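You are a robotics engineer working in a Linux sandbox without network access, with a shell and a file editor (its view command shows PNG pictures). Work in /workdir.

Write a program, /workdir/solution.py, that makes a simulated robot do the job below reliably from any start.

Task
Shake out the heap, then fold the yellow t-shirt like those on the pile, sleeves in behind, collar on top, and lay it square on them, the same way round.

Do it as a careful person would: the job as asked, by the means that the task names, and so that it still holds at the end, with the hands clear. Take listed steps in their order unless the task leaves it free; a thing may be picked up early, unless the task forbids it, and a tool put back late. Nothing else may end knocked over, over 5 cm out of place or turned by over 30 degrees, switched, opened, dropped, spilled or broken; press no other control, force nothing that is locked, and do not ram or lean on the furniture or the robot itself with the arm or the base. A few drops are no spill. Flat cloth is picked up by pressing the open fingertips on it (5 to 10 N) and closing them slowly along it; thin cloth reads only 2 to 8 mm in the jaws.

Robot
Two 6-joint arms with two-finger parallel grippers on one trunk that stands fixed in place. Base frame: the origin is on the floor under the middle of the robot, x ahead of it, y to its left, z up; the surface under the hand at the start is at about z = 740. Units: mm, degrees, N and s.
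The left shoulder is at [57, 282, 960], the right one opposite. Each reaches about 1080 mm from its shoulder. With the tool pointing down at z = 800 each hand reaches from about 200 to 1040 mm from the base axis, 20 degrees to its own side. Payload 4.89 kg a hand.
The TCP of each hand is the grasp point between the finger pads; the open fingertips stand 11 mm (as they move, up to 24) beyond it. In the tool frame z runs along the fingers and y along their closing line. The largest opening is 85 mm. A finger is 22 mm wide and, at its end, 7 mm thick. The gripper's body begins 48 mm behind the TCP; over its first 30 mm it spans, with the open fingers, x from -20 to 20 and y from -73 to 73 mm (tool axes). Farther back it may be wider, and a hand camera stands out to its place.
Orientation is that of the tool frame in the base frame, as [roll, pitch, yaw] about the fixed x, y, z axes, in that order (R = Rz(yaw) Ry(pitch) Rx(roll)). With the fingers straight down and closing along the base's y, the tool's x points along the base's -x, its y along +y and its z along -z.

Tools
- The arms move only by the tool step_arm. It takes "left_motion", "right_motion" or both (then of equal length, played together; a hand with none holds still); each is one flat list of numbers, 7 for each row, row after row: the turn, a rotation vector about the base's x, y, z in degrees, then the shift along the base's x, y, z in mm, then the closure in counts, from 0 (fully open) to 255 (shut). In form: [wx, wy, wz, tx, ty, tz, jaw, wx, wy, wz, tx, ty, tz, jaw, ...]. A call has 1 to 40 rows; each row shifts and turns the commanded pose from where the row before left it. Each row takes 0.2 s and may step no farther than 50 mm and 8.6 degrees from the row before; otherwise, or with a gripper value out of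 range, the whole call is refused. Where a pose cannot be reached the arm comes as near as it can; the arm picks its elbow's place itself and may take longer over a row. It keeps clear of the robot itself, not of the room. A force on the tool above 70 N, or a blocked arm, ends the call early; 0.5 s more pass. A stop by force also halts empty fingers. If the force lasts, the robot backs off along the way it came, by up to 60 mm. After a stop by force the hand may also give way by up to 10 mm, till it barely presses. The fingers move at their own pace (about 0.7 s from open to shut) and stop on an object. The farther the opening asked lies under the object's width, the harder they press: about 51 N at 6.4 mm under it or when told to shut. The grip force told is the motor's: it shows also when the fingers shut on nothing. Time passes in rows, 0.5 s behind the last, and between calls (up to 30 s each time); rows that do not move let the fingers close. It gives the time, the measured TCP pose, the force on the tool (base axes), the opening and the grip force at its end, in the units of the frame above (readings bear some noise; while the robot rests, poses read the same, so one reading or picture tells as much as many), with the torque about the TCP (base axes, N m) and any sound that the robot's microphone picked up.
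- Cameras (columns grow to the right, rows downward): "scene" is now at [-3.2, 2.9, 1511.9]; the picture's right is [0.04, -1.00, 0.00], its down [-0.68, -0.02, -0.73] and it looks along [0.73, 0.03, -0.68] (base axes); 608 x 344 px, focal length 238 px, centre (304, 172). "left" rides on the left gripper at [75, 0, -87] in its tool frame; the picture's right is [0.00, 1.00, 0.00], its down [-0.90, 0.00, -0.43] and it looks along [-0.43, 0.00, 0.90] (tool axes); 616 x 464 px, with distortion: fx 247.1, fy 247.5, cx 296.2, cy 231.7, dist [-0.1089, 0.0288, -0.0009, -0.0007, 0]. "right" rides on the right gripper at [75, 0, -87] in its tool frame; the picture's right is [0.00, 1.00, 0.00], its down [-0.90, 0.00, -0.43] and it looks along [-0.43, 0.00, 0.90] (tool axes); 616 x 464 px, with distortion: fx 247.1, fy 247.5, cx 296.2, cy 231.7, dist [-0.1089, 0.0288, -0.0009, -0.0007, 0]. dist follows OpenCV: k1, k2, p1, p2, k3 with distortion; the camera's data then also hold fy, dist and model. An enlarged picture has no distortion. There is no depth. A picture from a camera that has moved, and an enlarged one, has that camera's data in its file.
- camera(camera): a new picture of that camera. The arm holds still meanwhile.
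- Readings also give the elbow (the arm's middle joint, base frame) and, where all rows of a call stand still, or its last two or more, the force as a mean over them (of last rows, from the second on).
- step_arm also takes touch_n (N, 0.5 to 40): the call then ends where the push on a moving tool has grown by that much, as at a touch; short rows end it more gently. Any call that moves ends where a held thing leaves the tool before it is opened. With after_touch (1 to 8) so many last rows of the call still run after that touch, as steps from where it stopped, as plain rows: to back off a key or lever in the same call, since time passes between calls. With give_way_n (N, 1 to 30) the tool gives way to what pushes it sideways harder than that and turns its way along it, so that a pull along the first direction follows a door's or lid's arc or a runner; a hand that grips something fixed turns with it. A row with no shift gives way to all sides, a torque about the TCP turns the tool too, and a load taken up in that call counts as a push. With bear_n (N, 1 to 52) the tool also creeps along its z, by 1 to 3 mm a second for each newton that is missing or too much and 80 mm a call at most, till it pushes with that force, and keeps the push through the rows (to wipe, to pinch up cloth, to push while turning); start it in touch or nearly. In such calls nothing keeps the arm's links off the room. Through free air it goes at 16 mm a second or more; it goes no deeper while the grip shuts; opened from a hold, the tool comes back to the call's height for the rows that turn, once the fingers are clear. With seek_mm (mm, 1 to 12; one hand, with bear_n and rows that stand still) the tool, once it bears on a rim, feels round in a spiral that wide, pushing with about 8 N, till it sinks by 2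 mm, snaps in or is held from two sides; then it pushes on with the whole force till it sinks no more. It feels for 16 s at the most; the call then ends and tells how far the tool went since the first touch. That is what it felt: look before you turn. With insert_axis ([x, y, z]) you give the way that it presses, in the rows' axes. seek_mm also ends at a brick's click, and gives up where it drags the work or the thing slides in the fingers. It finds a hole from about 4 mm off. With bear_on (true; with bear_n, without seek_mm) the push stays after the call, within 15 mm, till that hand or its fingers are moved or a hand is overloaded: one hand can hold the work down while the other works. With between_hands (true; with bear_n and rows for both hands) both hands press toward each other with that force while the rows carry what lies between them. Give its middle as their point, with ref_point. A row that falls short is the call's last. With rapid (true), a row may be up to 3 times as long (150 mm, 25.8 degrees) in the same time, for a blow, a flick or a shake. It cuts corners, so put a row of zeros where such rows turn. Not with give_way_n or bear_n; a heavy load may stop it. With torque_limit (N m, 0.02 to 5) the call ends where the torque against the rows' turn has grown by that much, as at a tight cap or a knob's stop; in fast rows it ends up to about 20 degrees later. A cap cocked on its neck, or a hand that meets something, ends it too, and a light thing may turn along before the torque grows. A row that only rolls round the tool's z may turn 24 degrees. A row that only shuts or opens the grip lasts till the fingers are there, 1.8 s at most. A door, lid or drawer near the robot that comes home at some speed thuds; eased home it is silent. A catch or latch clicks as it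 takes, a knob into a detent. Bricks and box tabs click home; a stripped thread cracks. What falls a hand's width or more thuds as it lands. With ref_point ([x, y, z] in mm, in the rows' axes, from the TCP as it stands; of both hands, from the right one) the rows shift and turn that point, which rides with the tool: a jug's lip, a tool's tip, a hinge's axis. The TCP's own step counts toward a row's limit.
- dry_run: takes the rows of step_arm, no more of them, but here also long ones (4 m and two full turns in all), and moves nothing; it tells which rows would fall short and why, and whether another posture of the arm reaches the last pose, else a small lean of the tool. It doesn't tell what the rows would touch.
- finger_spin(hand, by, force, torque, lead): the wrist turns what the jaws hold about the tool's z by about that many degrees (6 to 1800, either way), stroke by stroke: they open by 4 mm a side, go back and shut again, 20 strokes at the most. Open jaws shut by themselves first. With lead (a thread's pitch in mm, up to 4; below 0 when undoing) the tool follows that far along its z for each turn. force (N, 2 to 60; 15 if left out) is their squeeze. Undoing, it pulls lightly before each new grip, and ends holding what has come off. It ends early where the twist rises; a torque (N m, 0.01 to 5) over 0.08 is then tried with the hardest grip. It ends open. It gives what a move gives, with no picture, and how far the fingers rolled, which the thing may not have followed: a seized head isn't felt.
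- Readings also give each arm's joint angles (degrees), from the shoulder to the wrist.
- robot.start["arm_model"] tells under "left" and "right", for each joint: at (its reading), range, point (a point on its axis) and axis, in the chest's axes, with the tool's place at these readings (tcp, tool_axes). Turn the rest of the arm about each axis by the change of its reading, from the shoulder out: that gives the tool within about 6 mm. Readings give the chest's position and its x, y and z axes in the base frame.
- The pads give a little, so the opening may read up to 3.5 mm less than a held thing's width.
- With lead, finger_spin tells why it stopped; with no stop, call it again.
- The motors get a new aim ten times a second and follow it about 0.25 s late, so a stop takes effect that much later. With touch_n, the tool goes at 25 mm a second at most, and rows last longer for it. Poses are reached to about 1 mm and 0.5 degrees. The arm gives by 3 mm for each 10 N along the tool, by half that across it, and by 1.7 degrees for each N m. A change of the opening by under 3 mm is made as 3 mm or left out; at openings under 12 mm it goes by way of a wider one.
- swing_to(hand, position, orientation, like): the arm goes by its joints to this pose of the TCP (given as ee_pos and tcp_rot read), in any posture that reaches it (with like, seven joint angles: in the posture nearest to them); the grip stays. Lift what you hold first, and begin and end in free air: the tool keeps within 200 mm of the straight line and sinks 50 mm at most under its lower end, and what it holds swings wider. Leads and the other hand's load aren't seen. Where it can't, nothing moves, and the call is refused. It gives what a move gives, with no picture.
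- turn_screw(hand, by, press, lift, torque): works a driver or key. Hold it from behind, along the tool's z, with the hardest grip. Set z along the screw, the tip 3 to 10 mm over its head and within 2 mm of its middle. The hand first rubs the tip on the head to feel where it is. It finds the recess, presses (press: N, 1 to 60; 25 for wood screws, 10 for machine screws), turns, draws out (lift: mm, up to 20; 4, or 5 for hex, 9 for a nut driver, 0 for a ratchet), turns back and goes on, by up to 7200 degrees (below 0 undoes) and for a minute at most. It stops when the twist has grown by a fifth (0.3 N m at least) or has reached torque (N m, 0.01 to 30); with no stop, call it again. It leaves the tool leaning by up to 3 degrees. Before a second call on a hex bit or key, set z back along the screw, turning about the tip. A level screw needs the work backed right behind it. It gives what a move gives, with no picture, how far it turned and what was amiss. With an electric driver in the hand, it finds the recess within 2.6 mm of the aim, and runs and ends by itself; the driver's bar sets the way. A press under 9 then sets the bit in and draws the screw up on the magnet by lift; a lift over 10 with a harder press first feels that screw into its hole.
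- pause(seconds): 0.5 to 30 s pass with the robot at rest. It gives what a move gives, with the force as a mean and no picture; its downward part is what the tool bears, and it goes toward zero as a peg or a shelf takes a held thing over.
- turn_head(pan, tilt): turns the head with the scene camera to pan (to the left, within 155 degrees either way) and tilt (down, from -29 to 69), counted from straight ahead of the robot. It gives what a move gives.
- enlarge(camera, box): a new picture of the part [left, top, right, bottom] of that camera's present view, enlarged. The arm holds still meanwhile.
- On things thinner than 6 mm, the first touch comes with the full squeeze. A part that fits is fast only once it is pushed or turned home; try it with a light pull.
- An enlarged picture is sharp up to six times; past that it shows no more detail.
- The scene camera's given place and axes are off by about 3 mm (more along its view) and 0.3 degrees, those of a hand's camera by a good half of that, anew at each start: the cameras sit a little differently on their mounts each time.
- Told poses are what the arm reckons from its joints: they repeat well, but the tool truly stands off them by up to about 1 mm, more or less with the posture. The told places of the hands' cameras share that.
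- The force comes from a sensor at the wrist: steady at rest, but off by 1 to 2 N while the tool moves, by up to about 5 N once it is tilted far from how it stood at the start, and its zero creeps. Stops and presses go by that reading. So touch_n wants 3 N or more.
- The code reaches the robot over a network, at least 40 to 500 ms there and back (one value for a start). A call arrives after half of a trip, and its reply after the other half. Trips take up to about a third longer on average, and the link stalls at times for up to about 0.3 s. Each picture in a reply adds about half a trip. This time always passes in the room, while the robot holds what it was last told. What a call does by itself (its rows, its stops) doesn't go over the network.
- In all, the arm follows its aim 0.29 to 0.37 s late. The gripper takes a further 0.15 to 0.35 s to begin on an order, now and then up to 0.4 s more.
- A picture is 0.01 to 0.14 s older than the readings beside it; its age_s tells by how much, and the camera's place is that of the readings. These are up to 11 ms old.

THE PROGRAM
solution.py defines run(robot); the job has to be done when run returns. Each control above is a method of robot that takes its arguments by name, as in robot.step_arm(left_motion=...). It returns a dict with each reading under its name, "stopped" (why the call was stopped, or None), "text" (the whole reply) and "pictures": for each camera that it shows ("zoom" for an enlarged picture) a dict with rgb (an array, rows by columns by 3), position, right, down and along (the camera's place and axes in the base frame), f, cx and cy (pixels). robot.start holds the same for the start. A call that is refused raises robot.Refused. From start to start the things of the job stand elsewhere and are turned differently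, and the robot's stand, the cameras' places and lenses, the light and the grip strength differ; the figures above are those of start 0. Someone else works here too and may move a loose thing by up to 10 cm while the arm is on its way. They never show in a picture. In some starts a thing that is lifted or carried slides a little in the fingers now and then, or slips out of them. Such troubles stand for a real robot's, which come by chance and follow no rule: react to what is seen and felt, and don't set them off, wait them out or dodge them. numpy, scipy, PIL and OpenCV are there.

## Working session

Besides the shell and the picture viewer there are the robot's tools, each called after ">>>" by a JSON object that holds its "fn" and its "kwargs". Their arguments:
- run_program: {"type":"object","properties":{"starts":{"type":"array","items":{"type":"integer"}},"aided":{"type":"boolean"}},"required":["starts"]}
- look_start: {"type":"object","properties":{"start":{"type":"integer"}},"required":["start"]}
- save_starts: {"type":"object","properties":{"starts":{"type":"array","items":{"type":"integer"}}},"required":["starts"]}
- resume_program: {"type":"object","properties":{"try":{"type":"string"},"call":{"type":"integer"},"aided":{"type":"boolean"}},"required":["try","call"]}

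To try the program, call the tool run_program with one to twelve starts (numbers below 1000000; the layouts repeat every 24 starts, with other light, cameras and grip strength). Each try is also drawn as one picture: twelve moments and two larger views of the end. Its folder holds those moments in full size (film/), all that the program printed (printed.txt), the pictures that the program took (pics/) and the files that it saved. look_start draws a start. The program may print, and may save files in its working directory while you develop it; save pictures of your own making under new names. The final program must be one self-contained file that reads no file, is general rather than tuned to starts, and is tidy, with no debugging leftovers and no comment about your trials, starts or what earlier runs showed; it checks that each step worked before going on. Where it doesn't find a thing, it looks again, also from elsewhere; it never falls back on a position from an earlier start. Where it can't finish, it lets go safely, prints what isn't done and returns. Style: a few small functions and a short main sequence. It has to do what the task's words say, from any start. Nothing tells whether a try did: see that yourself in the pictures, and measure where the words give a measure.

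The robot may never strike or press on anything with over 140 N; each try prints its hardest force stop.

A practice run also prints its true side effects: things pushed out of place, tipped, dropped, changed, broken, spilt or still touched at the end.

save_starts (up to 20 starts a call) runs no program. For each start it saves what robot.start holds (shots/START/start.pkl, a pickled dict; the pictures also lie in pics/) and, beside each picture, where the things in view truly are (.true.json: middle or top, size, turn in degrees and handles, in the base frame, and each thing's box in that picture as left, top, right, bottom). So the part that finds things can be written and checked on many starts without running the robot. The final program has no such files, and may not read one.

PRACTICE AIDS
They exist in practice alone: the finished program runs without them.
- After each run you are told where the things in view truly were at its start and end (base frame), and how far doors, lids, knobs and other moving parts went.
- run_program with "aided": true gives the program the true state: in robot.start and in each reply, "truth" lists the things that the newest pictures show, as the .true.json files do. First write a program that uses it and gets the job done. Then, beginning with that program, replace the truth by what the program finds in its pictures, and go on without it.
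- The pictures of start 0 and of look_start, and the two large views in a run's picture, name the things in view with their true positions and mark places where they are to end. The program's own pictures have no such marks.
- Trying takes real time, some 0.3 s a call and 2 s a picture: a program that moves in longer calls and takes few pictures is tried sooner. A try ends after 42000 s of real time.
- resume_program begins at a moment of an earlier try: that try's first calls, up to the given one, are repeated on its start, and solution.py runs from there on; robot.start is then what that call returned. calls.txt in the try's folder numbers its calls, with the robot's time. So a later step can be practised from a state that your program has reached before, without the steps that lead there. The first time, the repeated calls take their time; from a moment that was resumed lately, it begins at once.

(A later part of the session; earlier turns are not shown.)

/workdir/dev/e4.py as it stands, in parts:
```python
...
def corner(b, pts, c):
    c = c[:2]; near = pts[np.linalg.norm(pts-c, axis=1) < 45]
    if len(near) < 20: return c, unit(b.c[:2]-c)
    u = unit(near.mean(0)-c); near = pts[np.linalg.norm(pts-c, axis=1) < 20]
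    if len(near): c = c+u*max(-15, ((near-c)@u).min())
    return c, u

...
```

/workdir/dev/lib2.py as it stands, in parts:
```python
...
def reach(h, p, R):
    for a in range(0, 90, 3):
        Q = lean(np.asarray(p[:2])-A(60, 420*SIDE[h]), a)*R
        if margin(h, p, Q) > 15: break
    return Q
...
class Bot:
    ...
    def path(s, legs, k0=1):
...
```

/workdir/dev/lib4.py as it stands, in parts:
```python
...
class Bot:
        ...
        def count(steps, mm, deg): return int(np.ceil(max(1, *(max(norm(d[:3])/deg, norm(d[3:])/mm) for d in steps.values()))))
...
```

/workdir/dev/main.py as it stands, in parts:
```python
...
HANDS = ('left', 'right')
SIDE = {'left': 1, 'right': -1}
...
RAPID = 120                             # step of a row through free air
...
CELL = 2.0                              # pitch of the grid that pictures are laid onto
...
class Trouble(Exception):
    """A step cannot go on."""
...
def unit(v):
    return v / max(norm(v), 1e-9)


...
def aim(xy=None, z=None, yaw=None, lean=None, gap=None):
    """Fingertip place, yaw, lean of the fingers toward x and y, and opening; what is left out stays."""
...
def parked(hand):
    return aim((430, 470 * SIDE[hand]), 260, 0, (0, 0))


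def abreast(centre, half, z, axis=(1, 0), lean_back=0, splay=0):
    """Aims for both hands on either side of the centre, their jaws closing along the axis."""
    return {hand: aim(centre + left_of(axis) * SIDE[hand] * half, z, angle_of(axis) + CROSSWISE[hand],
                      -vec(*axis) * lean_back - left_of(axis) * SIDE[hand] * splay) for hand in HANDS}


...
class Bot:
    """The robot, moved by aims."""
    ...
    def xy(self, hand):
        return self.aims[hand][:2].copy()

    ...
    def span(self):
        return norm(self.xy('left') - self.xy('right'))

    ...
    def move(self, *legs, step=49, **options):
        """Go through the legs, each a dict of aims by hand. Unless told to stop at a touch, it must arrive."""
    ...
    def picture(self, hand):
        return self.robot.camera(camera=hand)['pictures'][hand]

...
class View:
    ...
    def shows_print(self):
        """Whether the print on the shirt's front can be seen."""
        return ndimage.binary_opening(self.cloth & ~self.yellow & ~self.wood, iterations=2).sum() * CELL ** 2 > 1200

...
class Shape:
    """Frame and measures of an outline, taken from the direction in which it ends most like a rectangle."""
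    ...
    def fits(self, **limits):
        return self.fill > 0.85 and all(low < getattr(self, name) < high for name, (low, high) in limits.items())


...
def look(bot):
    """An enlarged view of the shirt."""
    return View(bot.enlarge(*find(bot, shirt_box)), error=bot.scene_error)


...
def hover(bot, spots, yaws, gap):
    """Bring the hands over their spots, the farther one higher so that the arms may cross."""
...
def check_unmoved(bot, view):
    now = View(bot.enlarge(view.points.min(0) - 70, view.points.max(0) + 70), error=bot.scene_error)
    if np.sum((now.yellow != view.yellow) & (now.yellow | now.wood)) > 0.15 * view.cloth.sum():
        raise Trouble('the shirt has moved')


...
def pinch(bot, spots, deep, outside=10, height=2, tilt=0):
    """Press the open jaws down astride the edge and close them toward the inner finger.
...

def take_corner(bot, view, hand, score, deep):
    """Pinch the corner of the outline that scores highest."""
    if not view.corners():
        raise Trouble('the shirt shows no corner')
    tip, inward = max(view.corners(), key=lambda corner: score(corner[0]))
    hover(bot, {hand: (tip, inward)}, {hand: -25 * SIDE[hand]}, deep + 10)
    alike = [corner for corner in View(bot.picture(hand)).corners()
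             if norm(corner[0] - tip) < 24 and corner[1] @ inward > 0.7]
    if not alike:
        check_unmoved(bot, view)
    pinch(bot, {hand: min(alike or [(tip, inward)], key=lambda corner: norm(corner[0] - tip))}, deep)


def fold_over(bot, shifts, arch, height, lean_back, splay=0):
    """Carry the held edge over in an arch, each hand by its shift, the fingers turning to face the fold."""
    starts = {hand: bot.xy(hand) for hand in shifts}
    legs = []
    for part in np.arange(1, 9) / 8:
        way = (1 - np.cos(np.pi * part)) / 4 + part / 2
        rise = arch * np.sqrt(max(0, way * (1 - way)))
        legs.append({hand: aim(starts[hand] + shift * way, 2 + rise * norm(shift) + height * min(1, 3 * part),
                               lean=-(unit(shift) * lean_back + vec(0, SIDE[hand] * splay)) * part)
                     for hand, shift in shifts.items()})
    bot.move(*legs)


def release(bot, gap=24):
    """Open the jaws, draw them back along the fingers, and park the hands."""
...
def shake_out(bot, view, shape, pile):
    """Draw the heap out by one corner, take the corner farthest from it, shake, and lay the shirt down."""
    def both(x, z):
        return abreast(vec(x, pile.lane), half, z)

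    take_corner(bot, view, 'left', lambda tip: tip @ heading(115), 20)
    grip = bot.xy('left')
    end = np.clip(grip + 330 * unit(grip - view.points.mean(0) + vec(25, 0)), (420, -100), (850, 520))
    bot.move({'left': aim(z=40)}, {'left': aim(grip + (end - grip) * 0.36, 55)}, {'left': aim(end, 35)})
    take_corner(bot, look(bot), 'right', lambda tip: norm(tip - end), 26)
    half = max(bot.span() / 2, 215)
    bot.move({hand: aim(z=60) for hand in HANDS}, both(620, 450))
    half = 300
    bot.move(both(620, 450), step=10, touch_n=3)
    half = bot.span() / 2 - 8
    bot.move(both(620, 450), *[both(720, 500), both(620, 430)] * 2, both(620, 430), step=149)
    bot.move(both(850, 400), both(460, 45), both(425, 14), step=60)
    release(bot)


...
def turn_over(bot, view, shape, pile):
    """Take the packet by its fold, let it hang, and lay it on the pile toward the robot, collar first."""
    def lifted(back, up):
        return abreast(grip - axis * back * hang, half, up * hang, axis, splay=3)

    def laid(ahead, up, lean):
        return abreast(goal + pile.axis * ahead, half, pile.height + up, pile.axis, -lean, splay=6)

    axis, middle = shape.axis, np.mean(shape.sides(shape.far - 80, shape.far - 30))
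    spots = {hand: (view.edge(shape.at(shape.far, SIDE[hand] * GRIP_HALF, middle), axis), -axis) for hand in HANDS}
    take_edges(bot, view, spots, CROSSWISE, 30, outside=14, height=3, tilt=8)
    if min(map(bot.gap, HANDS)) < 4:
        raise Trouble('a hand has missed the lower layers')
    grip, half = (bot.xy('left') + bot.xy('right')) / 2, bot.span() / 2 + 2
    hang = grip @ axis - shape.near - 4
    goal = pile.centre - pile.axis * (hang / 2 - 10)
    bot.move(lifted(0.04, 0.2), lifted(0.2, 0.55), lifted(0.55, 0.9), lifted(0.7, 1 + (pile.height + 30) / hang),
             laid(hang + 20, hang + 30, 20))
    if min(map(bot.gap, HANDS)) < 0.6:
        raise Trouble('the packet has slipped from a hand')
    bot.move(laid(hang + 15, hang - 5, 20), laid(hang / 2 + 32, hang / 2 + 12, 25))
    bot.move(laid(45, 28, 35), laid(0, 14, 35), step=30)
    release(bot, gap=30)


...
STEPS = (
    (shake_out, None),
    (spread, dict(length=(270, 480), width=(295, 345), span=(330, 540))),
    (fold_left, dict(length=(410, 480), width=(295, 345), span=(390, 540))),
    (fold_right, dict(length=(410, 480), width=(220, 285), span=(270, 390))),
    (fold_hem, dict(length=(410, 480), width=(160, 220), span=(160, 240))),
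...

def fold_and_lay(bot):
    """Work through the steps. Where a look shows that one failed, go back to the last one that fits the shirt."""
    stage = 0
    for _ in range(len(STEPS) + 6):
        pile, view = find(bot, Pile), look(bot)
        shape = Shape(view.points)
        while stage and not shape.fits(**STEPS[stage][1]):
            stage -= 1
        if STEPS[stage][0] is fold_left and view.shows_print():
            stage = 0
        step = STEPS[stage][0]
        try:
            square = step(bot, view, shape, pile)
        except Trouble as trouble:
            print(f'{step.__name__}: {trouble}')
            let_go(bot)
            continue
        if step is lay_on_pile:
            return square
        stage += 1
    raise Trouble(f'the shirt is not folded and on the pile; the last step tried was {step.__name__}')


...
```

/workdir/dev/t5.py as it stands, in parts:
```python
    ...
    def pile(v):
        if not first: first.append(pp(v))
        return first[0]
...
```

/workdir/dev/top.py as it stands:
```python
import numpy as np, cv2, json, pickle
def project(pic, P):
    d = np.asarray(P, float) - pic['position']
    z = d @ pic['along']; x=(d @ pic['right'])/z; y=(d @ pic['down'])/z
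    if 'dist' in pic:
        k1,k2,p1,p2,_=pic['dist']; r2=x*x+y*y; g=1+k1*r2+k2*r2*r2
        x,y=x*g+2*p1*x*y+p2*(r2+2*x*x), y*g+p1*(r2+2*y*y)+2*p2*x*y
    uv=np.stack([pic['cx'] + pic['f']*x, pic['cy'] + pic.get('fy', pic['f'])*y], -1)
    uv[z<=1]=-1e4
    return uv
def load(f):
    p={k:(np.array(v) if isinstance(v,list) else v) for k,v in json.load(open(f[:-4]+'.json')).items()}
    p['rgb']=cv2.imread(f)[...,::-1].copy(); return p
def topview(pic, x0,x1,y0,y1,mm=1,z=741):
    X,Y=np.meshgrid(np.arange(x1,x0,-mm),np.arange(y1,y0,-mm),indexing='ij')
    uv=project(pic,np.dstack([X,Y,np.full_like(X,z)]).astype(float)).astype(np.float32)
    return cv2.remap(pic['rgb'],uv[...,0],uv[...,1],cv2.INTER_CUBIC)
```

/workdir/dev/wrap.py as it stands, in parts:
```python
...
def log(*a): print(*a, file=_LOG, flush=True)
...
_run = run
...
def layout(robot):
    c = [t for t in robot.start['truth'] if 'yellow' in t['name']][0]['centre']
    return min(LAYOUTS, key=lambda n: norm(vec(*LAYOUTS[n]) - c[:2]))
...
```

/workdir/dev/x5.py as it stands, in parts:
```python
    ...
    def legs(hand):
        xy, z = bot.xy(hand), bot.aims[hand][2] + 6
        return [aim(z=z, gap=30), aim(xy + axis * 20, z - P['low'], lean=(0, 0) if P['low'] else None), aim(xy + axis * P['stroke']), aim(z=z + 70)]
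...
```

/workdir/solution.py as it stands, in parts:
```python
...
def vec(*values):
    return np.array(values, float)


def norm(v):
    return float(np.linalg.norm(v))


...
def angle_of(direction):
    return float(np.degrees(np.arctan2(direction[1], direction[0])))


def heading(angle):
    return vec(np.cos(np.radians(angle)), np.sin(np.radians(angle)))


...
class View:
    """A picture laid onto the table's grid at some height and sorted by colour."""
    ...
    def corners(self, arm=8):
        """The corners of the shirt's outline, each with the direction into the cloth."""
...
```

```bash
cd /workdir; cat > dev/c2.py <<'E'
import sys,glob,json,re,pickle,numpy as np
sys.path[:0]=['/workdir','/workdir/dev']
import solution as S
from top import load
from solution import vec,norm,heading,View
TR={}
for n in range(24):
    T=json.load(open(f'shots/{n}/pics/000_scene.true.json'))['things']
    t=[t for t in T if 'yellow' in t['name']][0]; TR[n]=(vec(*t['own_corners'][3][:2]),vec(*t['centre'][:2]))
D=[]
for d in sorted(glob.glob('runs/0[01][0-9]_start*')):
    if not re.fullmatch(r'runs/\d+_start\d+',d): continue
    n=int(d.split('start')[1])%24
    L=[f for f in sorted(glob.glob(d+'/pics/*_left.png')) if '000_' not in f]
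    if not L: continue
    f=L[0]; i=int(f.split('/')[-1][:3]); Z=[z for z in sorted(glob.glob(d+'/pics/*_zoom.png')) if int(z.split('/')[-1][:3])<i]
    if not Z or i>9: continue
    v=View(load(Z[-1]))
    if not len(v.points) or norm(v.points.mean(0)-TR[n][1])>60: continue
    c=View(load(f))
    D.append(dict(d=d[5:],n=n,t=TR[n][0],c=TR[n][1],mean=v.points.mean(0),C=v.corners(),H=c.corners(),hmean=c.points.mean(0) if len(c.points) else None))
pickle.dump(D,open('/tmp/corn.pkl','wb')); print(len(D))
E
python3 dev/c2.py; cat > dev/c3.py <<'E'
import sys,pickle,numpy as np
sys.path[:0]=['/workdir']
from solution import *
D=pickle.load(open('/tmp/corn.pkl','rb'))
def ev(name,f):
    M=[]
    for x in D:
        good=[f(c,x) for c in x['C'] if norm(c[0]-x['t'])<24]; bad=[f(c,x) for c in x['C'] if norm(c[0]-x['t'])>=24]
        M.append((round(max(good,default=-999)-max(bad),1),x['d']))
    M.sort(); print(name,M[:6],'median',M[len(M)//2][0])
for a in (115,105,100,95,90): ev(f'heading{a}',lambda c,x:c[0]@heading(a))
for w in (0.3,0.6,1,2): 
  for a in (90,105): ev(f'radial+{w}*h{a}',lambda c,x:norm(c[0]-x['mean'])+w*c[0]@heading(a))
for w in (10,20,30):
    ev(f'h100 - inward {w}',lambda c,x:c[0]@heading(100)-w*c[1]@heading(100))
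print(sorted({(round(angle_of(x['t']-x['c'])),x['n']) for x in D}))
for x in D:
    if x['d'] in('019_start50','017_start26','019_start59','018_start44'): print(x['d'],(x['mean']-x['c']).round(),[((c[0]-x['mean']).round().tolist(),round(angle_of(c[1])),round(norm(c[0]-x['t']))) for c in x['C']],'\n   hand',[((c[0]-x['mean']).round().tolist(),round(angle_of(c[1])),round(norm(c[0]-x['t']))) for c in x['H']])
E
python3 dev/c3.py
```

```text
85
heading115 [(np.float64(-0.6), '019_start50'), (np.float64(5.2), '018_start47'), (np.float64(12.8), '015_start34'), (np.float64(13.1), '019_start64'), (np.float64(13.3), '005_start9'), (np.float64(13.6), '012_start34')] median 51.9
heading105 [(np.float64(3.7), '019_start64'), (np.float64(4.4), '005_start9'), (np.float64(6.3), '019_start50'), (np.float64(8.1), '011_start7'), (np.float64(8.4), '017_start43'), (np.float64(9.9), '018_start47')] median 43.6
heading100 [(np.float64(-1.0), '019_start64'), (np.float64(-0.2), '005_start9'), (np.float64(3.4), '011_start7'), (np.float64(3.7), '017_start43'), (np.float64(6.2), '017_start24'), (np.float64(9.7), '019_start50')] median 37.7
heading95 [(np.float64(-5.8), '019_start64'), (np.float64(-4.7), '005_start9'), (np.float64(-1.3), '011_start7'), (np.float64(-1.0), '017_start43'), (np.float64(1.4), '017_start24'), (np.float64(10.4), '019_start66')] median 30.6
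heading90 [(np.float64(-10.5), '019_start64'), (np.float64(-9.2), '005_start9'), (np.float64(-6.0), '011_start7'), (np.float64(-5.8), '017_start43'), (np.float64(-3.5), '017_start24'), (np.float64(0.5), '019_start66')] median 17.0
radial+0.3*h90 [(np.float64(1.4), '018_start47'), (np.float64(12.0), '017_start43'), (np.float64(12.7), '019_start64'), (np.float64(12.8), '005_start9'), (np.float64(14.0), '017_start24'), (np.float64(14.0), '019_start50')] median 23.9
radial+0.3*h105 [(np.float64(-0.5), '018_start47'), (np.float64(11.1), '019_start50'), (np.float64(16.2), '017_start43'), (np.float64(16.6), '015_start34'), (np.float64(16.9), '005_start9'), (np.float64(17.0), '019_start64')] median 29.8
radial+0.6*h90 [(np.float64(6.3), '018_start47'), (np.float64(9.6), '019_start64'), (np.float64(10.0), '005_start9'), (np.float64(10.3), '017_start43'), (np.float64(12.9), '017_start24'), (np.float64(14.6), '011_start7')] median 31.7
radial+0.6*h105 [(np.float64(2.4), '018_start47'), (np.float64(12.9), '019_start50'), (np.float64(18.1), '019_start64'), (np.float64(18.2), '005_start9'), (np.float64(18.7), '017_start43'), (np.float64(21.6), '017_start24')] median 47.7
radial+1*h90 [(np.float64(5.4), '019_start64'), (np.float64(6.3), '005_start9'), (np.float64(8.0), '017_start43'), (np.float64(11.5), '017_start24'), (np.float64(12.2), '011_start7'), (np.float64(12.8), '018_start47')] median 38.9
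radial+1*h105 [(np.float64(6.4), '018_start47'), (np.float64(15.5), '019_start50'), (np.float64(19.6), '019_start64'), (np.float64(19.9), '005_start9'), (np.float64(22.1), '017_start43'), (np.float64(26.0), '017_start24')] median 62.4
radial+2*h90 [(np.float64(-5.1), '019_start64'), (np.float64(-2.9), '005_start9'), (np.float64(2.2), '017_start43'), (np.float64(6.2), '011_start7'), (np.float64(8.0), '017_start24'), (np.float64(27.2), '019_start66')] median 56.6
radial+2*h105 [(np.float64(16.3), '018_start47'), (np.float64(21.8), '019_start50'), (np.float64(23.3), '019_start64'), (np.float64(24.3), '005_start9'), (np.float64(30.5), '017_start43'), (np.float64(34.3), '011_start7')] median 105.3
h100 - inward 10 [(np.float64(-0.3), '019_start64'), (np.float64(0.6), '005_start9'), (np.float64(3.6), '017_start43'), (np.float64(4.2), '011_start7'), (np.float64(6.5), '017_start24'), (np.float64(12.5), '019_start50')] median 44.0
h100 - inward 20 [(np.float64(0.5), '019_start64'), (np.float64(1.5), '005_start9'), (np.float64(3.6), '017_start43'), (np.float64(5.1), '011_start7'), (np.float64(6.7), '017_start24'), (np.float64(15.2), '019_start50')] median 48.4
h100 - inward 30 [(np.float64(1.2), '019_start64'), (np.float64(2.3), '005_start9'), (np.float64(3.5), '017_start43'), (np.float64(5.9), '011_start7'), (np.float64(7.0), '017_start24'), (np.float64(17.0), '019_start50')] median 53.9
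[(87, 20), (88, 2), (94, 8), (95, 10), (96, 3), (100, 15), (102, 6), (102, 17), (104, 21), (109, 4), (114, 5), (118, 0), (119, 22), (122, 19), (123, 7), (124, 14), (124, 23), (126, 9), (126, 16), (128, 18), (129, 13), (134, 11), (135, 1), (135, 12)]
017_start26 [-3. 17.] [([71.0, -100.0], 120, 215), ([112.0, -21.0], -161, 163), ([86.0, 67.0], -174, 87), ([-6.0, 121.0], -103, 20), ([-80.0, 63.0], 0, 98), ([-111.0, 24.0], -27, 145)] 
   hand [([-88.0, -102.0], 17, 229), ([9.0, 110.0], -115, 4), ([-72.0, 57.0], -8, 94), ([-108.0, 7.0], -17, 152)]
018_start44 [19.  6.] [([79.0, -101.0], 124, 236), ([113.0, -19.0], -154, 185), ([92.0, 66.0], -176, 115), ([-3.0, 121.0], -112, 10), ([-86.0, 64.0], -4, 91), ([-113.0, 25.0], -33, 136)] 
   hand [([-112.0, -87.0], 16, 227), ([-17.0, 124.0], -101, 9), ([-94.0, 68.0], -6, 96), ([-129.0, 23.0], -23, 150)]
019_start50 [5. 4.] [([71.0, -101.0], 120, 231), ([113.0, -21.0], -161, 180), ([87.0, 69.0], -172, 100), ([-3.0, 122.0], -110, 4), ([-39.0, 105.0], -26, 42), ([-60.0, 90.0], -82, 67), ([-111.0, 25.0], -23, 146)] 
   hand [([117.0, -15.0], -160, 178), ([76.0, 83.0], -170, 84), ([-6.0, 131.0], -94, 13), ([-81.0, 75.0], -9, 93), ([-116.0, 25.0], -20, 149)]
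019_start59 [18.  6.] [([-119.0, 4.0], 20, 80), ([-105.0, -60.0], 23, 143), ([-5.0, -110.0], 63, 217), ([136.0, -32.0], 168, 266), ([91.0, 72.0], -116, 195), ([-97.0, 88.0], -66, 9)] 
   hand [([-125.0, -12.0], 39, 97), ([-115.0, -70.0], 24, 153), ([-23.0, -134.0], 60, 232), ([-115.0, 80.0], -48, 12)]
```

```bash
cd /workdir; for d in runs/018_start* runs/017_start*; do echo "$(basename $d) $(grep SHAPE $d/log.txt | sed -n 2,3p | sed 's/   SHAPE//' | tr '\n' '|')"; done; grep -n "spread\|release\|TRUTH look" runs/018_start31/log.txt | sed -n 1,12p | cut -c1-260; python3 - <<'E'
import sys,pickle,numpy as np
sys.path[:0]=['/workdir']
from solution import *
D=pickle.load(open('/tmp/corn.pkl','rb'))
for R in (50,70):
  out=[]
  for x in D:
    sc=lambda p: norm(p-x['mean'])+2*p@heading(105)
    tip=max(x['C'],key=lambda c:sc(c[0]))[0]
    if x['d']=='019_start50': tip=max(x['C'],key=lambda c:c[0]@heading(115))[0]
    near=[c for c in x['H'] if norm(c[0]-tip)<R]
    if not near: out.append((999,x['d'])); continue
    ch=max(near,key=lambda c:sc(c[0])); out.append((round(norm(ch[0]-x['t'])),len(near),x['d']))
  print(R,sorted(out)[::-1][:8], [o for o in out if len(o)==3 and o[1]>1])
E
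```

```text
018_start25  ang -1.9 near 400 far 722 mid 9 length 322 width 323 span 425 fill 0.95| ang 0.1 near 376 far 815 mid -3 length 439 width 323 span 428 fill 0.93|
018_start27  ang 1.9 near 396 far 717 mid -43 length 320 width 321 span 420 fill 0.95| ang -0.0 near 378 far 817 mid -3 length 439 width 320 span 424 fill 0.96|
018_start28  ang -3.6 near 397 far 730 mid 42 length 333 width 323 span 432 fill 0.95| ang -0.3 near 374 far 816 mid 4 length 442 width 323 span 432 fill 0.94|
018_start29  ang -3.2 near 400 far 724 mid 138 length 323 width 320 span 428 fill 0.96| ang -0.8 near 374 far 814 mid 109 length 440 width 321 span 428 fill 0.95|
018_start31  ang 3.2 near 408 far 733 mid 70 length 325 width 320 span 425 fill 0.97| ang 0.2 near 380 far 815 mid 110 length 435 width 318 span 426 fill 0.96|
018_start33  ang 2.2 near 415 far 743 mid 77 length 328 width 324 span 433 fill 0.96| ang -0.1 near 370 far 817 mid 96 length 447 width 325 span 430 fill 0.94|
018_start34  ang 3.1 near 403 far 727 mid -47 length 324 width 323 span 425 fill 0.97| ang -0.6 near 373 far 819 mid 3 length 446 width 324 span 426 fill 0.96|
018_start39  ang -2.7 near 410 far 733 mid 112 length 323 width 322 span 428 fill 0.97| ang 0.4 near 383 far 821 mid 81 length 439 width 322 span 424 fill 0.96|
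018_start41  ang 0.6 near 401 far 732 mid 23 length 331 width 322 span 432 fill 0.94| ang -1.2 near 372 far 820 mid 53 length 448 width 326 span 430 fill 0.96|
018_start44  ang -2.2 near 407 far 737 mid 31 length 330 width 323 span 428 fill 0.96| ang -0.2 near 394 far 819 mid 0 length 426 width 323 span 436 fill 0.93|
018_start45  ang 1.9 near 406 far 732 mid -23 length 325 width 320 span 422 fill 0.96| ang 0.0 near 396 far 817 mid 0 length 421 width 316 span 424 fill 0.95|
018_start47  ang -2.4 near 403 far 730 mid 84 length 328 width 322 span 429 fill 0.94| ang -0.9 near 376 far 819 mid 68 length 443 width 323 span 430 fill 0.97|
017_start24  ang -3.8 near 403 far 722 mid 117 length 319 width 321 span 424 fill 0.96| ang -1.5 near 366 far 811 mid 99 length 445 width 322 span 423 fill 0.94|
017_start26  ang -2.9 near 393 far 711 mid 66 length 318 width 320 span 431 fill 0.96| ang -2.1 near 371 far 812 mid 47 length 441 width 320 span 425 fill 0.95|
017_start30  ang 1.9 near 405 far 728 mid -19 length 323 width 322 span 430 fill 0.96| ang -1.4 near 368 far 813 mid 16 length 444 width 321 span 426 fill 0.96|
017_start31  ang 5.1 near 408 far 734 mid 50 length 326 width 318 span 427 fill 0.96| ang -2.1 near 365 far 804 mid 136 length 439 width 316 span 425 fill 0.96|
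017_start32  ang 4.3 near 412 far 742 mid 59 length 330 width 322 span 428 fill 0.95| ang -0.2 near 367 far 808 mid 111 length 441 width 322 span 428 fill 0.96|
017_start33  ang 3.1 near 420 far 748 mid 79 length 328 width 323 span 433 fill 0.93|
017_start35  ang 3.5 near 410 far 741 mid 57 length 331 width 325 span 435 fill 0.96| ang -0.2 near 370 far 813 mid 94 length 443 width 327 span 434 fill 0.94|
017_start36  ang -1.5 near 406 far 731 mid 112 length 325 width 320 span 425 fill 0.97| ang 0.9 near 374 far 816 mid 81 length 442 width 323 span 429 fill 0.94|
017_start37  ang 3.7 near 407 far 743 mid 44 length 336 width 322 span 427 fill 0.96| ang -0.9 near 365 far 810 mid 105 length 444 width 322 span 426 fill 0.95|
017_start41  ang 3.5 near 395 far 735 mid -9 length 340 width 322 span 434 fill 0.96| ang -1.5 near 365 far 810 mid 54 length 445 width 324 span 432 fill 0.96|
017_start43  ang 2.0 near 403 far 733 mid -26 length 331 width 321 span 433 fill 0.95| ang -0.1 near 374 far 807 mid -2 length 433 width 320 span 428 fill 0.96|
017_start46  ang -3.3 near 398 far 725 mid 140 length 327 width 324 span 426 fill 0.95| ang -2.8 near 368 far 810 mid 128 length 442 width 322 span 428 fill 0.96|
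3:  TRUTH look ABCD [[760, -24, 743], [807, 17, 742], [850, -43, 741], [736, 113, 742]] N [841, 55, 742] c [804, 10, 762] open 0.22 top 805.0 corners [[700, -31, 755], [828, -82, 756], [901, 65, 750], [724, 111, 746]]
9:  TRUTH look ABCD [[635, 174, 745], [706, 203, 741], [759, 69, 749], [596, 392, 766]] N [739, 241, 742] c [664, 236, 757] open 0.34 top 794.0 corners [[554, 193, 754], [754, 62, 747], [805, 150, 744], [596, 392, 766]]
17:release[1] t=42.2 w=1435 | l [426, 373, 15, -90, 0, 0, 24] lean[0, 0] d[-0.1, -0.4, -0.1] F[0.5, 0.2, 0.5] gap 23.6 gf 0.1 | r [426, -143, 15, 90, 0, 0, 24] lean[0, 0] d[-0.0, -1.0, -0.1] F[0.4, 0.3, -0.2] gap 23.6 gf 0.0
18:release[8] t=45.0 w=1453 | l [430, 470, 260, 0, 0, 0, 24] lean[0, 0] d[0.3, 0.3, -0.9] F[0.0, 0.3, 0.2] gap 23.6 gf 0.1 | r [430, -470, 260, 0, 0, 0, 24] lean[0, 0] d[-0.0, 0.4, 0.2] F[-0.1, 0.1, 0.1] gap 23.6 gf 0.1
20:  TRUTH look ABCD [[718, 271, 742], [735, -43, 747], [431, -143, 755], [416, 332, 752]] N [500, 96, 746] c [522, 100, 746] open 0.76 top 764.0 corners [[405, 342, 752], [423, -157, 747], [735, -43, 747], [718, 271, 742]]
27:spread[11] t=58.0 w=1771 | l [373, 263, 315, -90, 0, 0, 0] lean[0, 0] d[-1.8, -0.5, -3.7] F[0.4, -0.2, -0.3] gap 2.0 gf 52.8 | r [373, -34, 315, 90, 0, 0, 0] lean[0, 0] d[-1.9, -0.4, -3.5] F[0.2, 0.2, -0.7] gap 2.0 gf 52.6
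28:spread[13] t=62.7 w=1961 | l [800, 263, 11, -90, -50, 0, 0] lean[-32, -4] d[-0.2, 1.1, -0.0] F[0.2, 1.1, 0.2] gap 2.0 gf 52.7 | r [800, -34, 11, 90, -50, 0, 0] lean[-23, 14] d[0.2, 0.5, -0.4] F[0.7, -0.5, 0.2] gap 2.0 gf 52.1
29:release[1] t=64.8 w=2016 | l [800, 264, 15, -90, -50, 0, 24] lean[-32, -4] d[0.1, -0.2, 0.5] F[0.6, 1.9, 0.4] gap 23.9 gf 0.1 | r [800, -33, 14, 90, -50, 0, 24] lean[-22, 15] d[-0.7, -0.8, 0.2] F[0.6, 0.0, 0.5] gap 23.9 gf 0.1
30:release[8] t=67.7 w=2046 | l [430, 470, 260, 0, 0, 0, 24] lean[1, 0] d[-0.2, -0.3, 0.6] F[-0.1, -0.4, 0.4] gap 23.9 gf 0.1 | r [430, -470, 260, 0, 0, 0, 24] lean[0, 0] d[0.0, 1.5, -0.1] F[-0.2, 0.2, -0.2] gap 23.9 gf 0.1
32:  TRUTH look ABCD [[811, 268, 742], [812, -39, 750], [484, -131, 749], [479, 351, 749]] N [395, 108, 742] c [590, 112, 743] open 0.96 top 757.0 corners [[486, 359, 749], [484, -131, 749], [812, -39, 750], [817, 267, 749]]
40:release[1] t=83.4 w=2358 | l [798, 155, 15, 0, 0, 50, 24] lean[0, 50] d[0.0, 0.3, 0.4] F[2.4, 3.0, 1.7] gap 23.9 gf 0.0 | r [486, 67, 15, 0, 0, 50, 24] lean[0, 50] d[-0.3, 0.2, 0.0] F[1.0, -0.8, 4.3] gap 23.9 gf 0.0
41:release[8] t=86.1 w=2403 | l [430, 470, 260, 0, 0, 0, 24] lean[0, 0] d[0.5, -0.9, -1.2] F[0.0, 0.3, 0.3] gap 23.9 gf 0.0 | r [430, -470, 260, 0, 0, 0, 24] lean[0, 0] d[-0.2, 0.7, -0.6] F[-0.8, 0.2, -0.7] gap 23.9 gf 0.1
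50 [(42, 1, '005_start8'), (13, 1, '019_start62'), (13, 1, '019_start50'), (12, 1, '019_start59'), (12, 1, '005_start9'), (11, 1, '018_start29'), (11, 1, '015_start29'), (11, 1, '012_start29')] []
70 [(42, 1, '005_start8'), (13, 2, '019_start50'), (13, 1, '019_start62'), (12, 1, '019_start59'), (12, 1, '005_start9'), (11, 1, '018_start29'), (11, 1, '015_start29'), (11, 1, '012_start29')] [(13, 2, '019_start50')]
```

```bash
cd /workdir; python3 - <<'E'
import glob,cv2,numpy as np
ims=[]
for s in (48,54,56,59,60,61):
    d=f'runs/019_start{s}/pics'; L=[int(f.split('/')[-1][:3]) for f in sorted(glob.glob(d+'/*_left.png'))]; Z=sorted(glob.glob(d+'/*_zoom.png'))
    for k in (2,3):
        f=[z for z in Z if int(z.split('/')[-1][:3])<L[k]][-1]; im=cv2.imread(f); sc=min(360/im.shape[1],240/im.shape[0]); im=cv2.resize(im,None,fx=sc,fy=sc,interpolation=cv2.INTER_AREA)
        c=np.zeros((240,360,3),np.uint8); c[:im.shape[0],:im.shape[1]]=im; cv2.putText(c,f'{s} {f[-12:-4]}',(4,16),0,0.5,(0,0,255),2); ims.append(c)
cv2.imwrite('dev/s2.png',np.vstack([np.hstack(ims[i:i+4]) for i in range(0,12,4)]))
E
```

```text
(no output)
```

View /workdir/dev/s2.png

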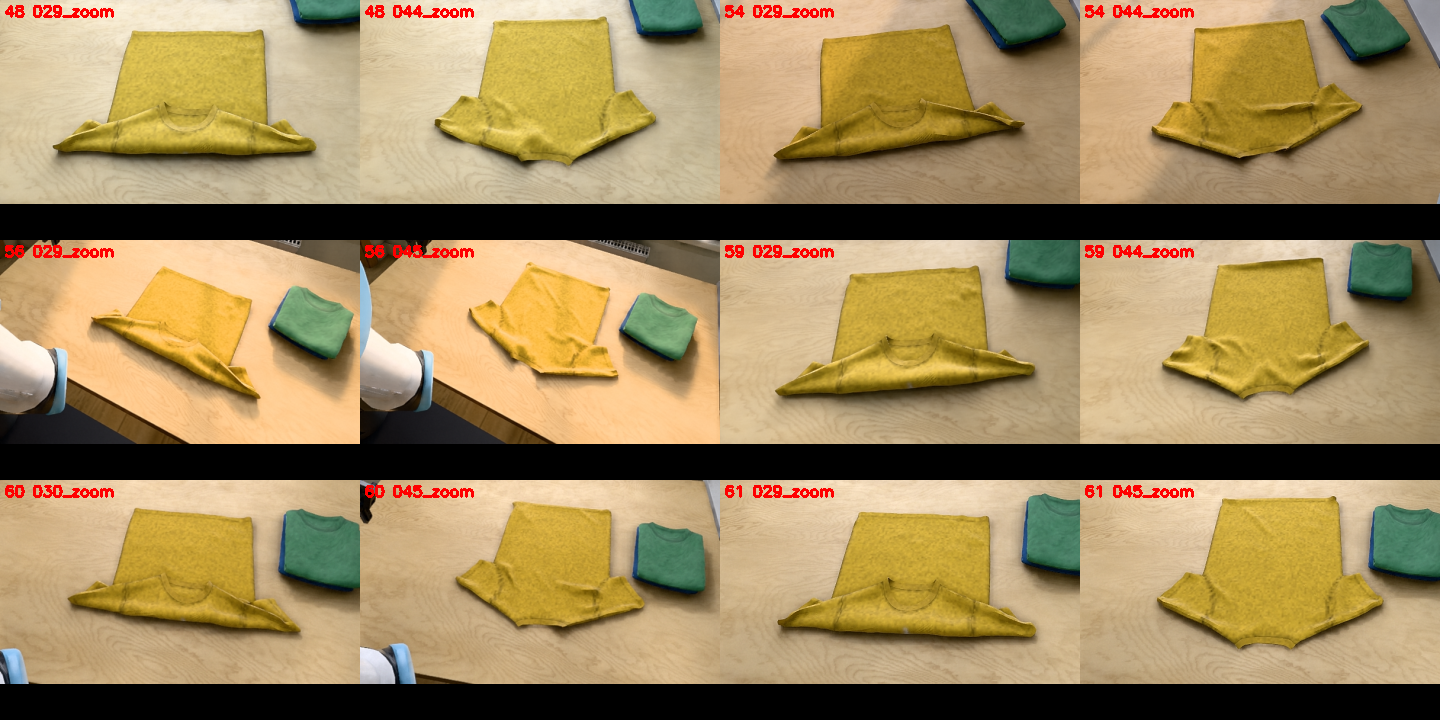

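```bash
cd /workdir; cp dev/main.py dev/main_v4.py; python3 - <<'E'
p='dev/main.py'; s=open(p).read()
def rep(old,new):
    global s
    assert s.count(old)==1, old
    s=s.replace(old,new)
a=s.index('def take_corner('); b=s.index('def fold_over(')
s=s[:a]+'''def best_corner(view, score):
    corners = view.corners()
    if not corners:
        raise Trouble('the shirt shows no corner')
    return max(corners, key=lambda corner: score(corner[0]))


def take_corner(bot, view, hand, score, deep):
    """Go to the corner that scores highest, and pinch the best one that the hand's camera finds there."""
    spot = best_corner(view, score)
    hover(bot, {hand: spot}, {hand: -25 * SIDE[hand]}, deep + 10)
    close = [corner for corner in View(bot.picture(hand)).corners() if norm(corner[0] - spot[0]) < 50]
    if not close:
        check_unmoved(bot, view)
    pinch(bot, {hand: max(close or [spot], key=lambda corner: score(corner[0]))}, deep)


def draw_out(bot, view):
    """Draw a heap out by the corner that sticks out most on its left, and take the corner farthest from that."""
    middle = view.points.mean(0)
    take_corner(bot, view, 'left', lambda tip: norm(tip - middle) + 2 * tip @ heading(105), 20)
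    grip = bot.xy('left')
    end = np.clip(grip + 330 * unit(grip - middle + vec(25, 0)), (420, -100), (850, 520))
    bot.move({'left': aim(z=40)}, {'left': aim(grip + (end - grip) * 0.36, 55)}, {'left': aim(end, 35)})
    take_corner(bot, look(bot), 'right', lambda tip: norm(tip - end), 26)


def take_cuffs(bot, view, shape):
    """Take a shirt that lies open by its cuffs.

    Where it ends in its hem, they are the outermost corners. Where it lies doubled aslant,
    they are its far tip and the corner farthest from that.
    """
    if shape.fits(width=(280, 360)):
        tips = [best_corner(view, lambda tip: tip @ (SIDE[hand] * shape.left - shape.axis / 4))[0] for hand in HANDS]
    else:
        far_tip = best_corner(view, lambda tip: tip[0])[0]
        tips = sorted([far_tip, best_corner(view, lambda tip: norm(tip - far_tip))[0]], key=angle_of, reverse=True)
    for hand, cuff in zip(HANDS, tips):
        take_corner(bot, view, hand, lambda tip: -norm(tip - cuff), 24)


'''+s[b:]
a=s.index('''    """Draw the heap out by one corner, take'''); b=s.index('    half = max(bot.span() / 2, 215)')
s=s[:a]+'''    """Take the shirt by two corners, stretch it between the hands, shake it, and lay it down."""
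    def both(x, z):
        return abreast(vec(x, pile.lane), half, z)

    if len(view.points) * CELL ** 2 < 1.6 * pile.length * pile.width:
        draw_out(bot, view)
    else:
        take_cuffs(bot, view, shape)
'''+s[b:]
rep('''        while stage and not shape.fits(**STEPS[stage][1]):
            stage -= 1
        if STEPS[stage][0] is fold_left and view.shows_print():
            stage = 0
        step = STEPS[stage][0]
''','''        stage = fitting_stage(stage, view, shape)
        step = STEPS[stage][0]
''')
rep('''def fold_and_lay(bot):
    """Work through the steps. Where a look shows that one failed, go back to the last one that fits the shirt."""
''','''def fitting_stage(stage, view, shape):
    """This stage if the shirt is ready for it, else the last fold before it that fits, else the shaking."""
    for earlier in (stage, *range(stage - 1, 1, -1)):
        step, limits = STEPS[earlier]
        if shape.fits(**limits) and not (step is fold_left and view.shows_print()):
            return earlier
    return 0


def fold_and_lay(bot):
    """Work through the steps, looking before each whether the last one has worked."""
''')
rep("    (shake_out, None),\n","    (shake_out, {}),\n")
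open(p,'w').write(s)
E
cp dev/main.py solution.py
cat > dev/c4.py <<'E'
import sys,glob,json,re,numpy as np
sys.path[:0]=['/workdir','/workdir/dev']
from solution import *
from top import load
num=lambda f:int(f.split('/')[-1][:3])
A=[]
for d in sorted(glob.glob('runs/01[6-9]_start*')):
    Z=sorted(glob.glob(d+'/pics/*_zoom.png')); R=[f for f in sorted(glob.glob(d+'/pics/*_right.png')) if num(f)>0][0]; L=[f for f in sorted(glob.glob(d+'/pics/*_left.png')) if num(f)>0][0]
    v0=View(load([z for z in Z if num(z)<num(L)][-1])); A.append(len(v0.points)*4)
    m=v0.points.mean(0); sc=lambda t:norm(t-m)+2*t@heading(105); g=best_corner(v0,sc)[0]
    end=np.clip(g+330*unit(g-m+vec(25,0)),(420,-100),(850,520))
    v=View(load([z for z in Z if num(z)<num(R)][-1])); f=lambda t:norm(t-end); tip,inw=best_corner(v,f)
    C=View(load(R)).corners(); al=[c for c in C if norm(c[0]-tip)<24 and c[1]@inw>0.7]
    old=min(al or [(tip,inw)],key=lambda c:norm(c[0]-tip)); cl=[c for c in C if norm(c[0]-tip)<50]; new=max(cl or [(tip,inw)],key=lambda c:f(c[0]))
    sec=sorted(f(c[0]) for c in v.corners())[-2]
    print(d[5:],len(al),len(cl),'diff',round(norm(old[0]-new[0])),'margin',round(f(tip)-sec),end=' | ')
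print('\nheap areas',min(A),max(A),'limit',1.6*217*177)
for i in (32,48,63,79,93,128,151,174,196):
    v=View(load(f'runs/019_start50/pics/{i:03d}_zoom.png')); s=Shape(v.points); got=[]
    import solution; solution.take_corner=lambda bot,view,hand,score,deep: got.append((hand,best_corner(view,score)[0].round().tolist()))
    take_cuffs(None,v,s); print(i,len(v.points)*4,round(s.fill,2),round(s.width),got)
E
python3 dev/c4.py
```

```text
016_start27 1 1 diff 0 margin 63 | 016_start31 1 1 diff 0 margin 72 | 016_start34 1 1 diff 0 margin 59 | 016_start36 1 1 diff 0 margin 74 | 016_start44 1 1 diff 0 margin 49 | 016_start46 1 1 diff 0 margin 53 | 017_start24 1 1 diff 0 margin 59 | 017_start26 1 1 diff 0 margin 65 | 017_start30 1 1 diff 0 margin 62 | 017_start31 1 1 diff 0 margin 76 | 017_start32 1 1 diff 0 margin 66 | 017_start33 1 1 diff 0 margin 37 | 017_start35 1 1 diff 0 margin 61 | 017_start36 1 1 diff 0 margin 44 | 017_start37 1 1 diff 0 margin 66 | 017_start41 1 1 diff 0 margin 71 | 017_start43 1 1 diff 0 margin 52 | 017_start46 1 1 diff 0 margin 53 | 018_start25 1 1 diff 0 margin 56 | 018_start27 1 1 diff 0 margin 49 | 018_start28 1 1 diff 0 margin 56 | 018_start29 1 1 diff 0 margin 49 | 018_start31 1 1 diff 0 margin 51 | 018_start33 1 1 diff 0 margin 53 | 018_start34 1 1 diff 0 margin 58 | 018_start39 1 1 diff 0 margin 51 | 018_start41 1 1 diff 0 margin 74 | 018_start44 1 1 diff 0 margin 49 | 018_start45 1 1 diff 0 margin 57 | 018_start47 1 1 diff 0 margin 52 | 019_start48 1 1 diff 0 margin 55 | 019_start50 1 1 diff 0 margin 67 | 019_start54 1 1 diff 0 margin 60 | 019_start56 1 1 diff 0 margin 66 | 019_start59 1 1 diff 0 margin 65 | 019_start60 1 1 diff 0 margin 62 | 019_start61 1 1 diff 0 margin 67 | 019_start62 1 1 diff 0 margin 44 | 019_start64 1 1 diff 0 margin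 48 | 019_start66 1 1 diff 0 margin 51 | 019_start67 1 1 diff 0 margin 51 | 019_start70 1 1 diff 0 margin 58 | 
heap areas 33956 37908 limit 61454.40000000001
32 77592 0.87 319 [('left', [397.0, 189.0]), ('right', [412.0, -242.0])]
48 126964 0.95 310 [('left', [465.0, 213.0]), ('right', [409.0, -125.0])]
63 138128 0.91 314 [('left', [528.0, 238.0]), ('right', [648.0, -159.0])]
79 109052 0.87 328 [('left', [655.0, 181.0]), ('right', [673.0, -211.0])]
93 107256 0.95 318 [('left', [493.0, 169.0]), ('right', [477.0, -196.0])]
128 76596 0.75 363 [('left', [452.0, 270.0]), ('right', [621.0, -95.0])]
151 85092 0.76 373 [('left', [394.0, 269.0]), ('right', [675.0, -67.0])]
174 89496 0.78 348 [('left', [371.0, 224.0]), ('right', [685.0, -101.0])]
196 91860 0.76 324 [('left', [411.0, 271.0]), ('right', [665.0, -103.0])]
```

```bash
cd /workdir; python3 - <<'E'
p='dev/main.py'; s=open(p).read()
def rep(old,new):
    global s
    assert s.count(old)==1, old
    s=s.replace(old,new)
rep('''    bot.move(both(850, 400), both(460, 45), both(425, 14), step=60)
    release(bot)
''','''    if min(map(bot.gap, HANDS)) < 0.6:
        lay_across(bot, pile.lane)
    else:
        bot.move(both(850, 400), both(460, 45), both(425, 14), step=60)
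    release(bot)
''')
rep('''def fold_over(''','''def lay_across(bot, lane):
    """Lay out a shirt that has slipped from one hand, so that each end lies within one hand's reach."""
    empty, hand = sorted(HANDS, key=bot.gap)
    bot.move({empty: parked(empty)}, step=RAPID)
    bot.move({hand: aim((520, lane - 120 * SIDE[hand]), 450)}, {hand: aim((440, lane + 250 * SIDE[hand]), 14)})


def fold_over(''')
open(p,'w').write(s)
E
cat > dev/faults.py <<'E'

# ---- staged faults (development only)
MODES = {2: 'corner', 8: 'again', 6: 'diagonal', 19: 'spread right', 12: 'shake right', 13: 'shake left', 3: 'side left', 11: 'side right', 7: 'hem right'}
class Done(Exception): pass
def before(robot):
    mode = MODES[layout(robot)]; log('MODE', mode); kind, _, hand = mode.partition(' '); st = dict(done=False, n=0)
    G = globals(); logged = Bot.move
    def slip(bot):
        st['done'] = True; log('SLIP', hand); logged(bot, {hand: aim(gap=30)}); logged(bot, {hand: aim(gap=0)})
    def move(self, *legs, **kw):
        f = sys._getframe(1); tag, up = f.f_code.co_name, f.f_back.f_code.co_name
        if not st['done']:
            if kind == 'shake' and tag == 'shake_out' and kw.get('step') == 149: slip(self)
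            if kind == 'spread' and tag == 'spread' and self.aims['left'][2] > 200: slip(self)
            if tag == 'fold_over' and (kind, up) in (('side', 'fold_side'), ('hem', 'fold_hem')):
                logged(self, *legs[:3], **kw); slip(self); legs = legs[3:]
        log('>', tag); logged(self, *legs, **kw)
    Bot.move = move
    corner = take_corner
    def wrong(bot, view, hand, score, deep):
        if kind == 'corner' and not st['done']:
            st['done'] = True; spot = best_corner(view, lambda tip: tip @ heading(115))
            hover(bot, {hand: spot}, {hand: -25}, 30); bot.picture(hand); check_unmoved(bot, view); return pinch(bot, {hand: spot}, deep)
        if kind == 'diagonal' and st.get('armed') and hand == 'right':
            st['armed'] = False; score = lambda tip: tip @ heading(-30)
        corner(bot, view, hand, score, deep)
    G['take_corner'] = wrong
    fitting = fitting_stage
    def staged(stage, view, shape):
        out = fitting(stage, view, shape)
        if kind in ('again', 'diagonal') and out == 2 and not st['done']: st['done'] = st['armed'] = True; out = 0
        elif st['done']:
            st['n'] += 1
            if out == {'side': 3, 'hem': 5}.get(kind, 2): log('RECOVERED'); raise Done('recovered after %d steps' % (st['n'] - 1))
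            if st['n'] > 5: raise Done('not recovered')
        log('STAGE', stage, '->', out, 'area', len(view.points) * 4); return out
    G['fitting_stage'] = staged
    def go(spy):
        try: _run(spy)
        except Done as d: print(mode, d)
    return go
E
cat dev/main.py dev/wrap.py > solution.py; python3 dev/mock2.py 22 7 2>&1 | grep -v REACH
cat dev/main.py dev/wrap.py dev/faults.py > solution.py; python3 dev/mock2.py 2 8 6 19 12 13 3 11 7 2>&1 | grep -v REACH | tail -40
```

```text
The shirt lies folded on the pile.
22 t 144 calls 68 cpu 4 stage 6 tight {} push 227 off [ -2. -13.]
The shirt lies folded on the pile.
7 t 113 calls 54 cpu 3 stage 6 tight {23: (117, 'fore', 'tool'), 25: (113, 'fore', 'tool')} push 0 off [0. 0.]
corner recovered after 1 steps
2 t 44 calls 21 cpu 2 stage 2 tight {} push 0 off [0. 0.]
again recovered after 4 steps
8 t 44 calls 21 cpu 2 stage 2 tight {} push 0 off [0. 0.]
diagonal not recovered
6 t 1 calls 1 cpu 0 stage 0 tight {} push 0 off [0. 0.]
spread right not recovered
19 t 1 calls 1 cpu 0 stage 0 tight {} push 0 off [0. 0.]
shake right not recovered
12 t 1 calls 1 cpu 0 stage 0 tight {} push 0 off [0. 0.]
shake left not recovered
13 t 1 calls 1 cpu 0 stage 0 tight {} push 0 off [0. 0.]
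side left not recovered
3 t 2 calls 1 cpu 0 stage 0 tight {} push 0 off [0. 0.]
side right not recovered
11 t 1 calls 1 cpu 0 stage 0 tight {} push 0 off [0. 0.]
hem right not recovered
7 t 1 calls 1 cpu 0 stage 0 tight {} push 0 off [0. 0.]
```

```bash
cd /workdir; for n in 8 6 19 12 13 3 11 7; do python3 dev/mock2.py $n 2>&1 | grep -v REACH | tail -3 & done; wait
```

```text
side left recovered after 0 steps
3 t 59 calls 30 cpu 6 stage 3 tight {} push 0 off [0. 0.]
shake right recovered after 1 steps
12 t 47 calls 23 cpu 7 stage 2 tight {} push 0 off [0. 0.]
spread right recovered after 0 steps
19 t 47 calls 23 cpu 7 stage 2 tight {} push 0 off [0. 0.]
shake left recovered after 1 steps
13 t 47 calls 23 cpu 7 stage 2 tight {} push 0 off [0. 0.]
side right recovered after 0 steps
11 t 61 calls 30 cpu 8 stage 3 tight {25: (115, 'fore', 'tool')} push 0 off [0. 0.]
    def __getattr__(s, k): return getattr(s._r, k)
                                  ~~~~~~~^^^^^^^^^
AttributeError: 'M' object has no attribute 'turn_head'
hem right recovered after 0 steps
7 t 86 calls 42 cpu 9 stage 5 tight {23: (117, 'fore', 'tool'), 25: (113, 'fore', 'tool')} push 0 off [0. 0.]
    def __getattr__(s, k): return getattr(s._r, k)
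                                  ~~~~~~~^^^^^^^^^
AttributeError: 'M' object has no attribute 'turn_head'
```

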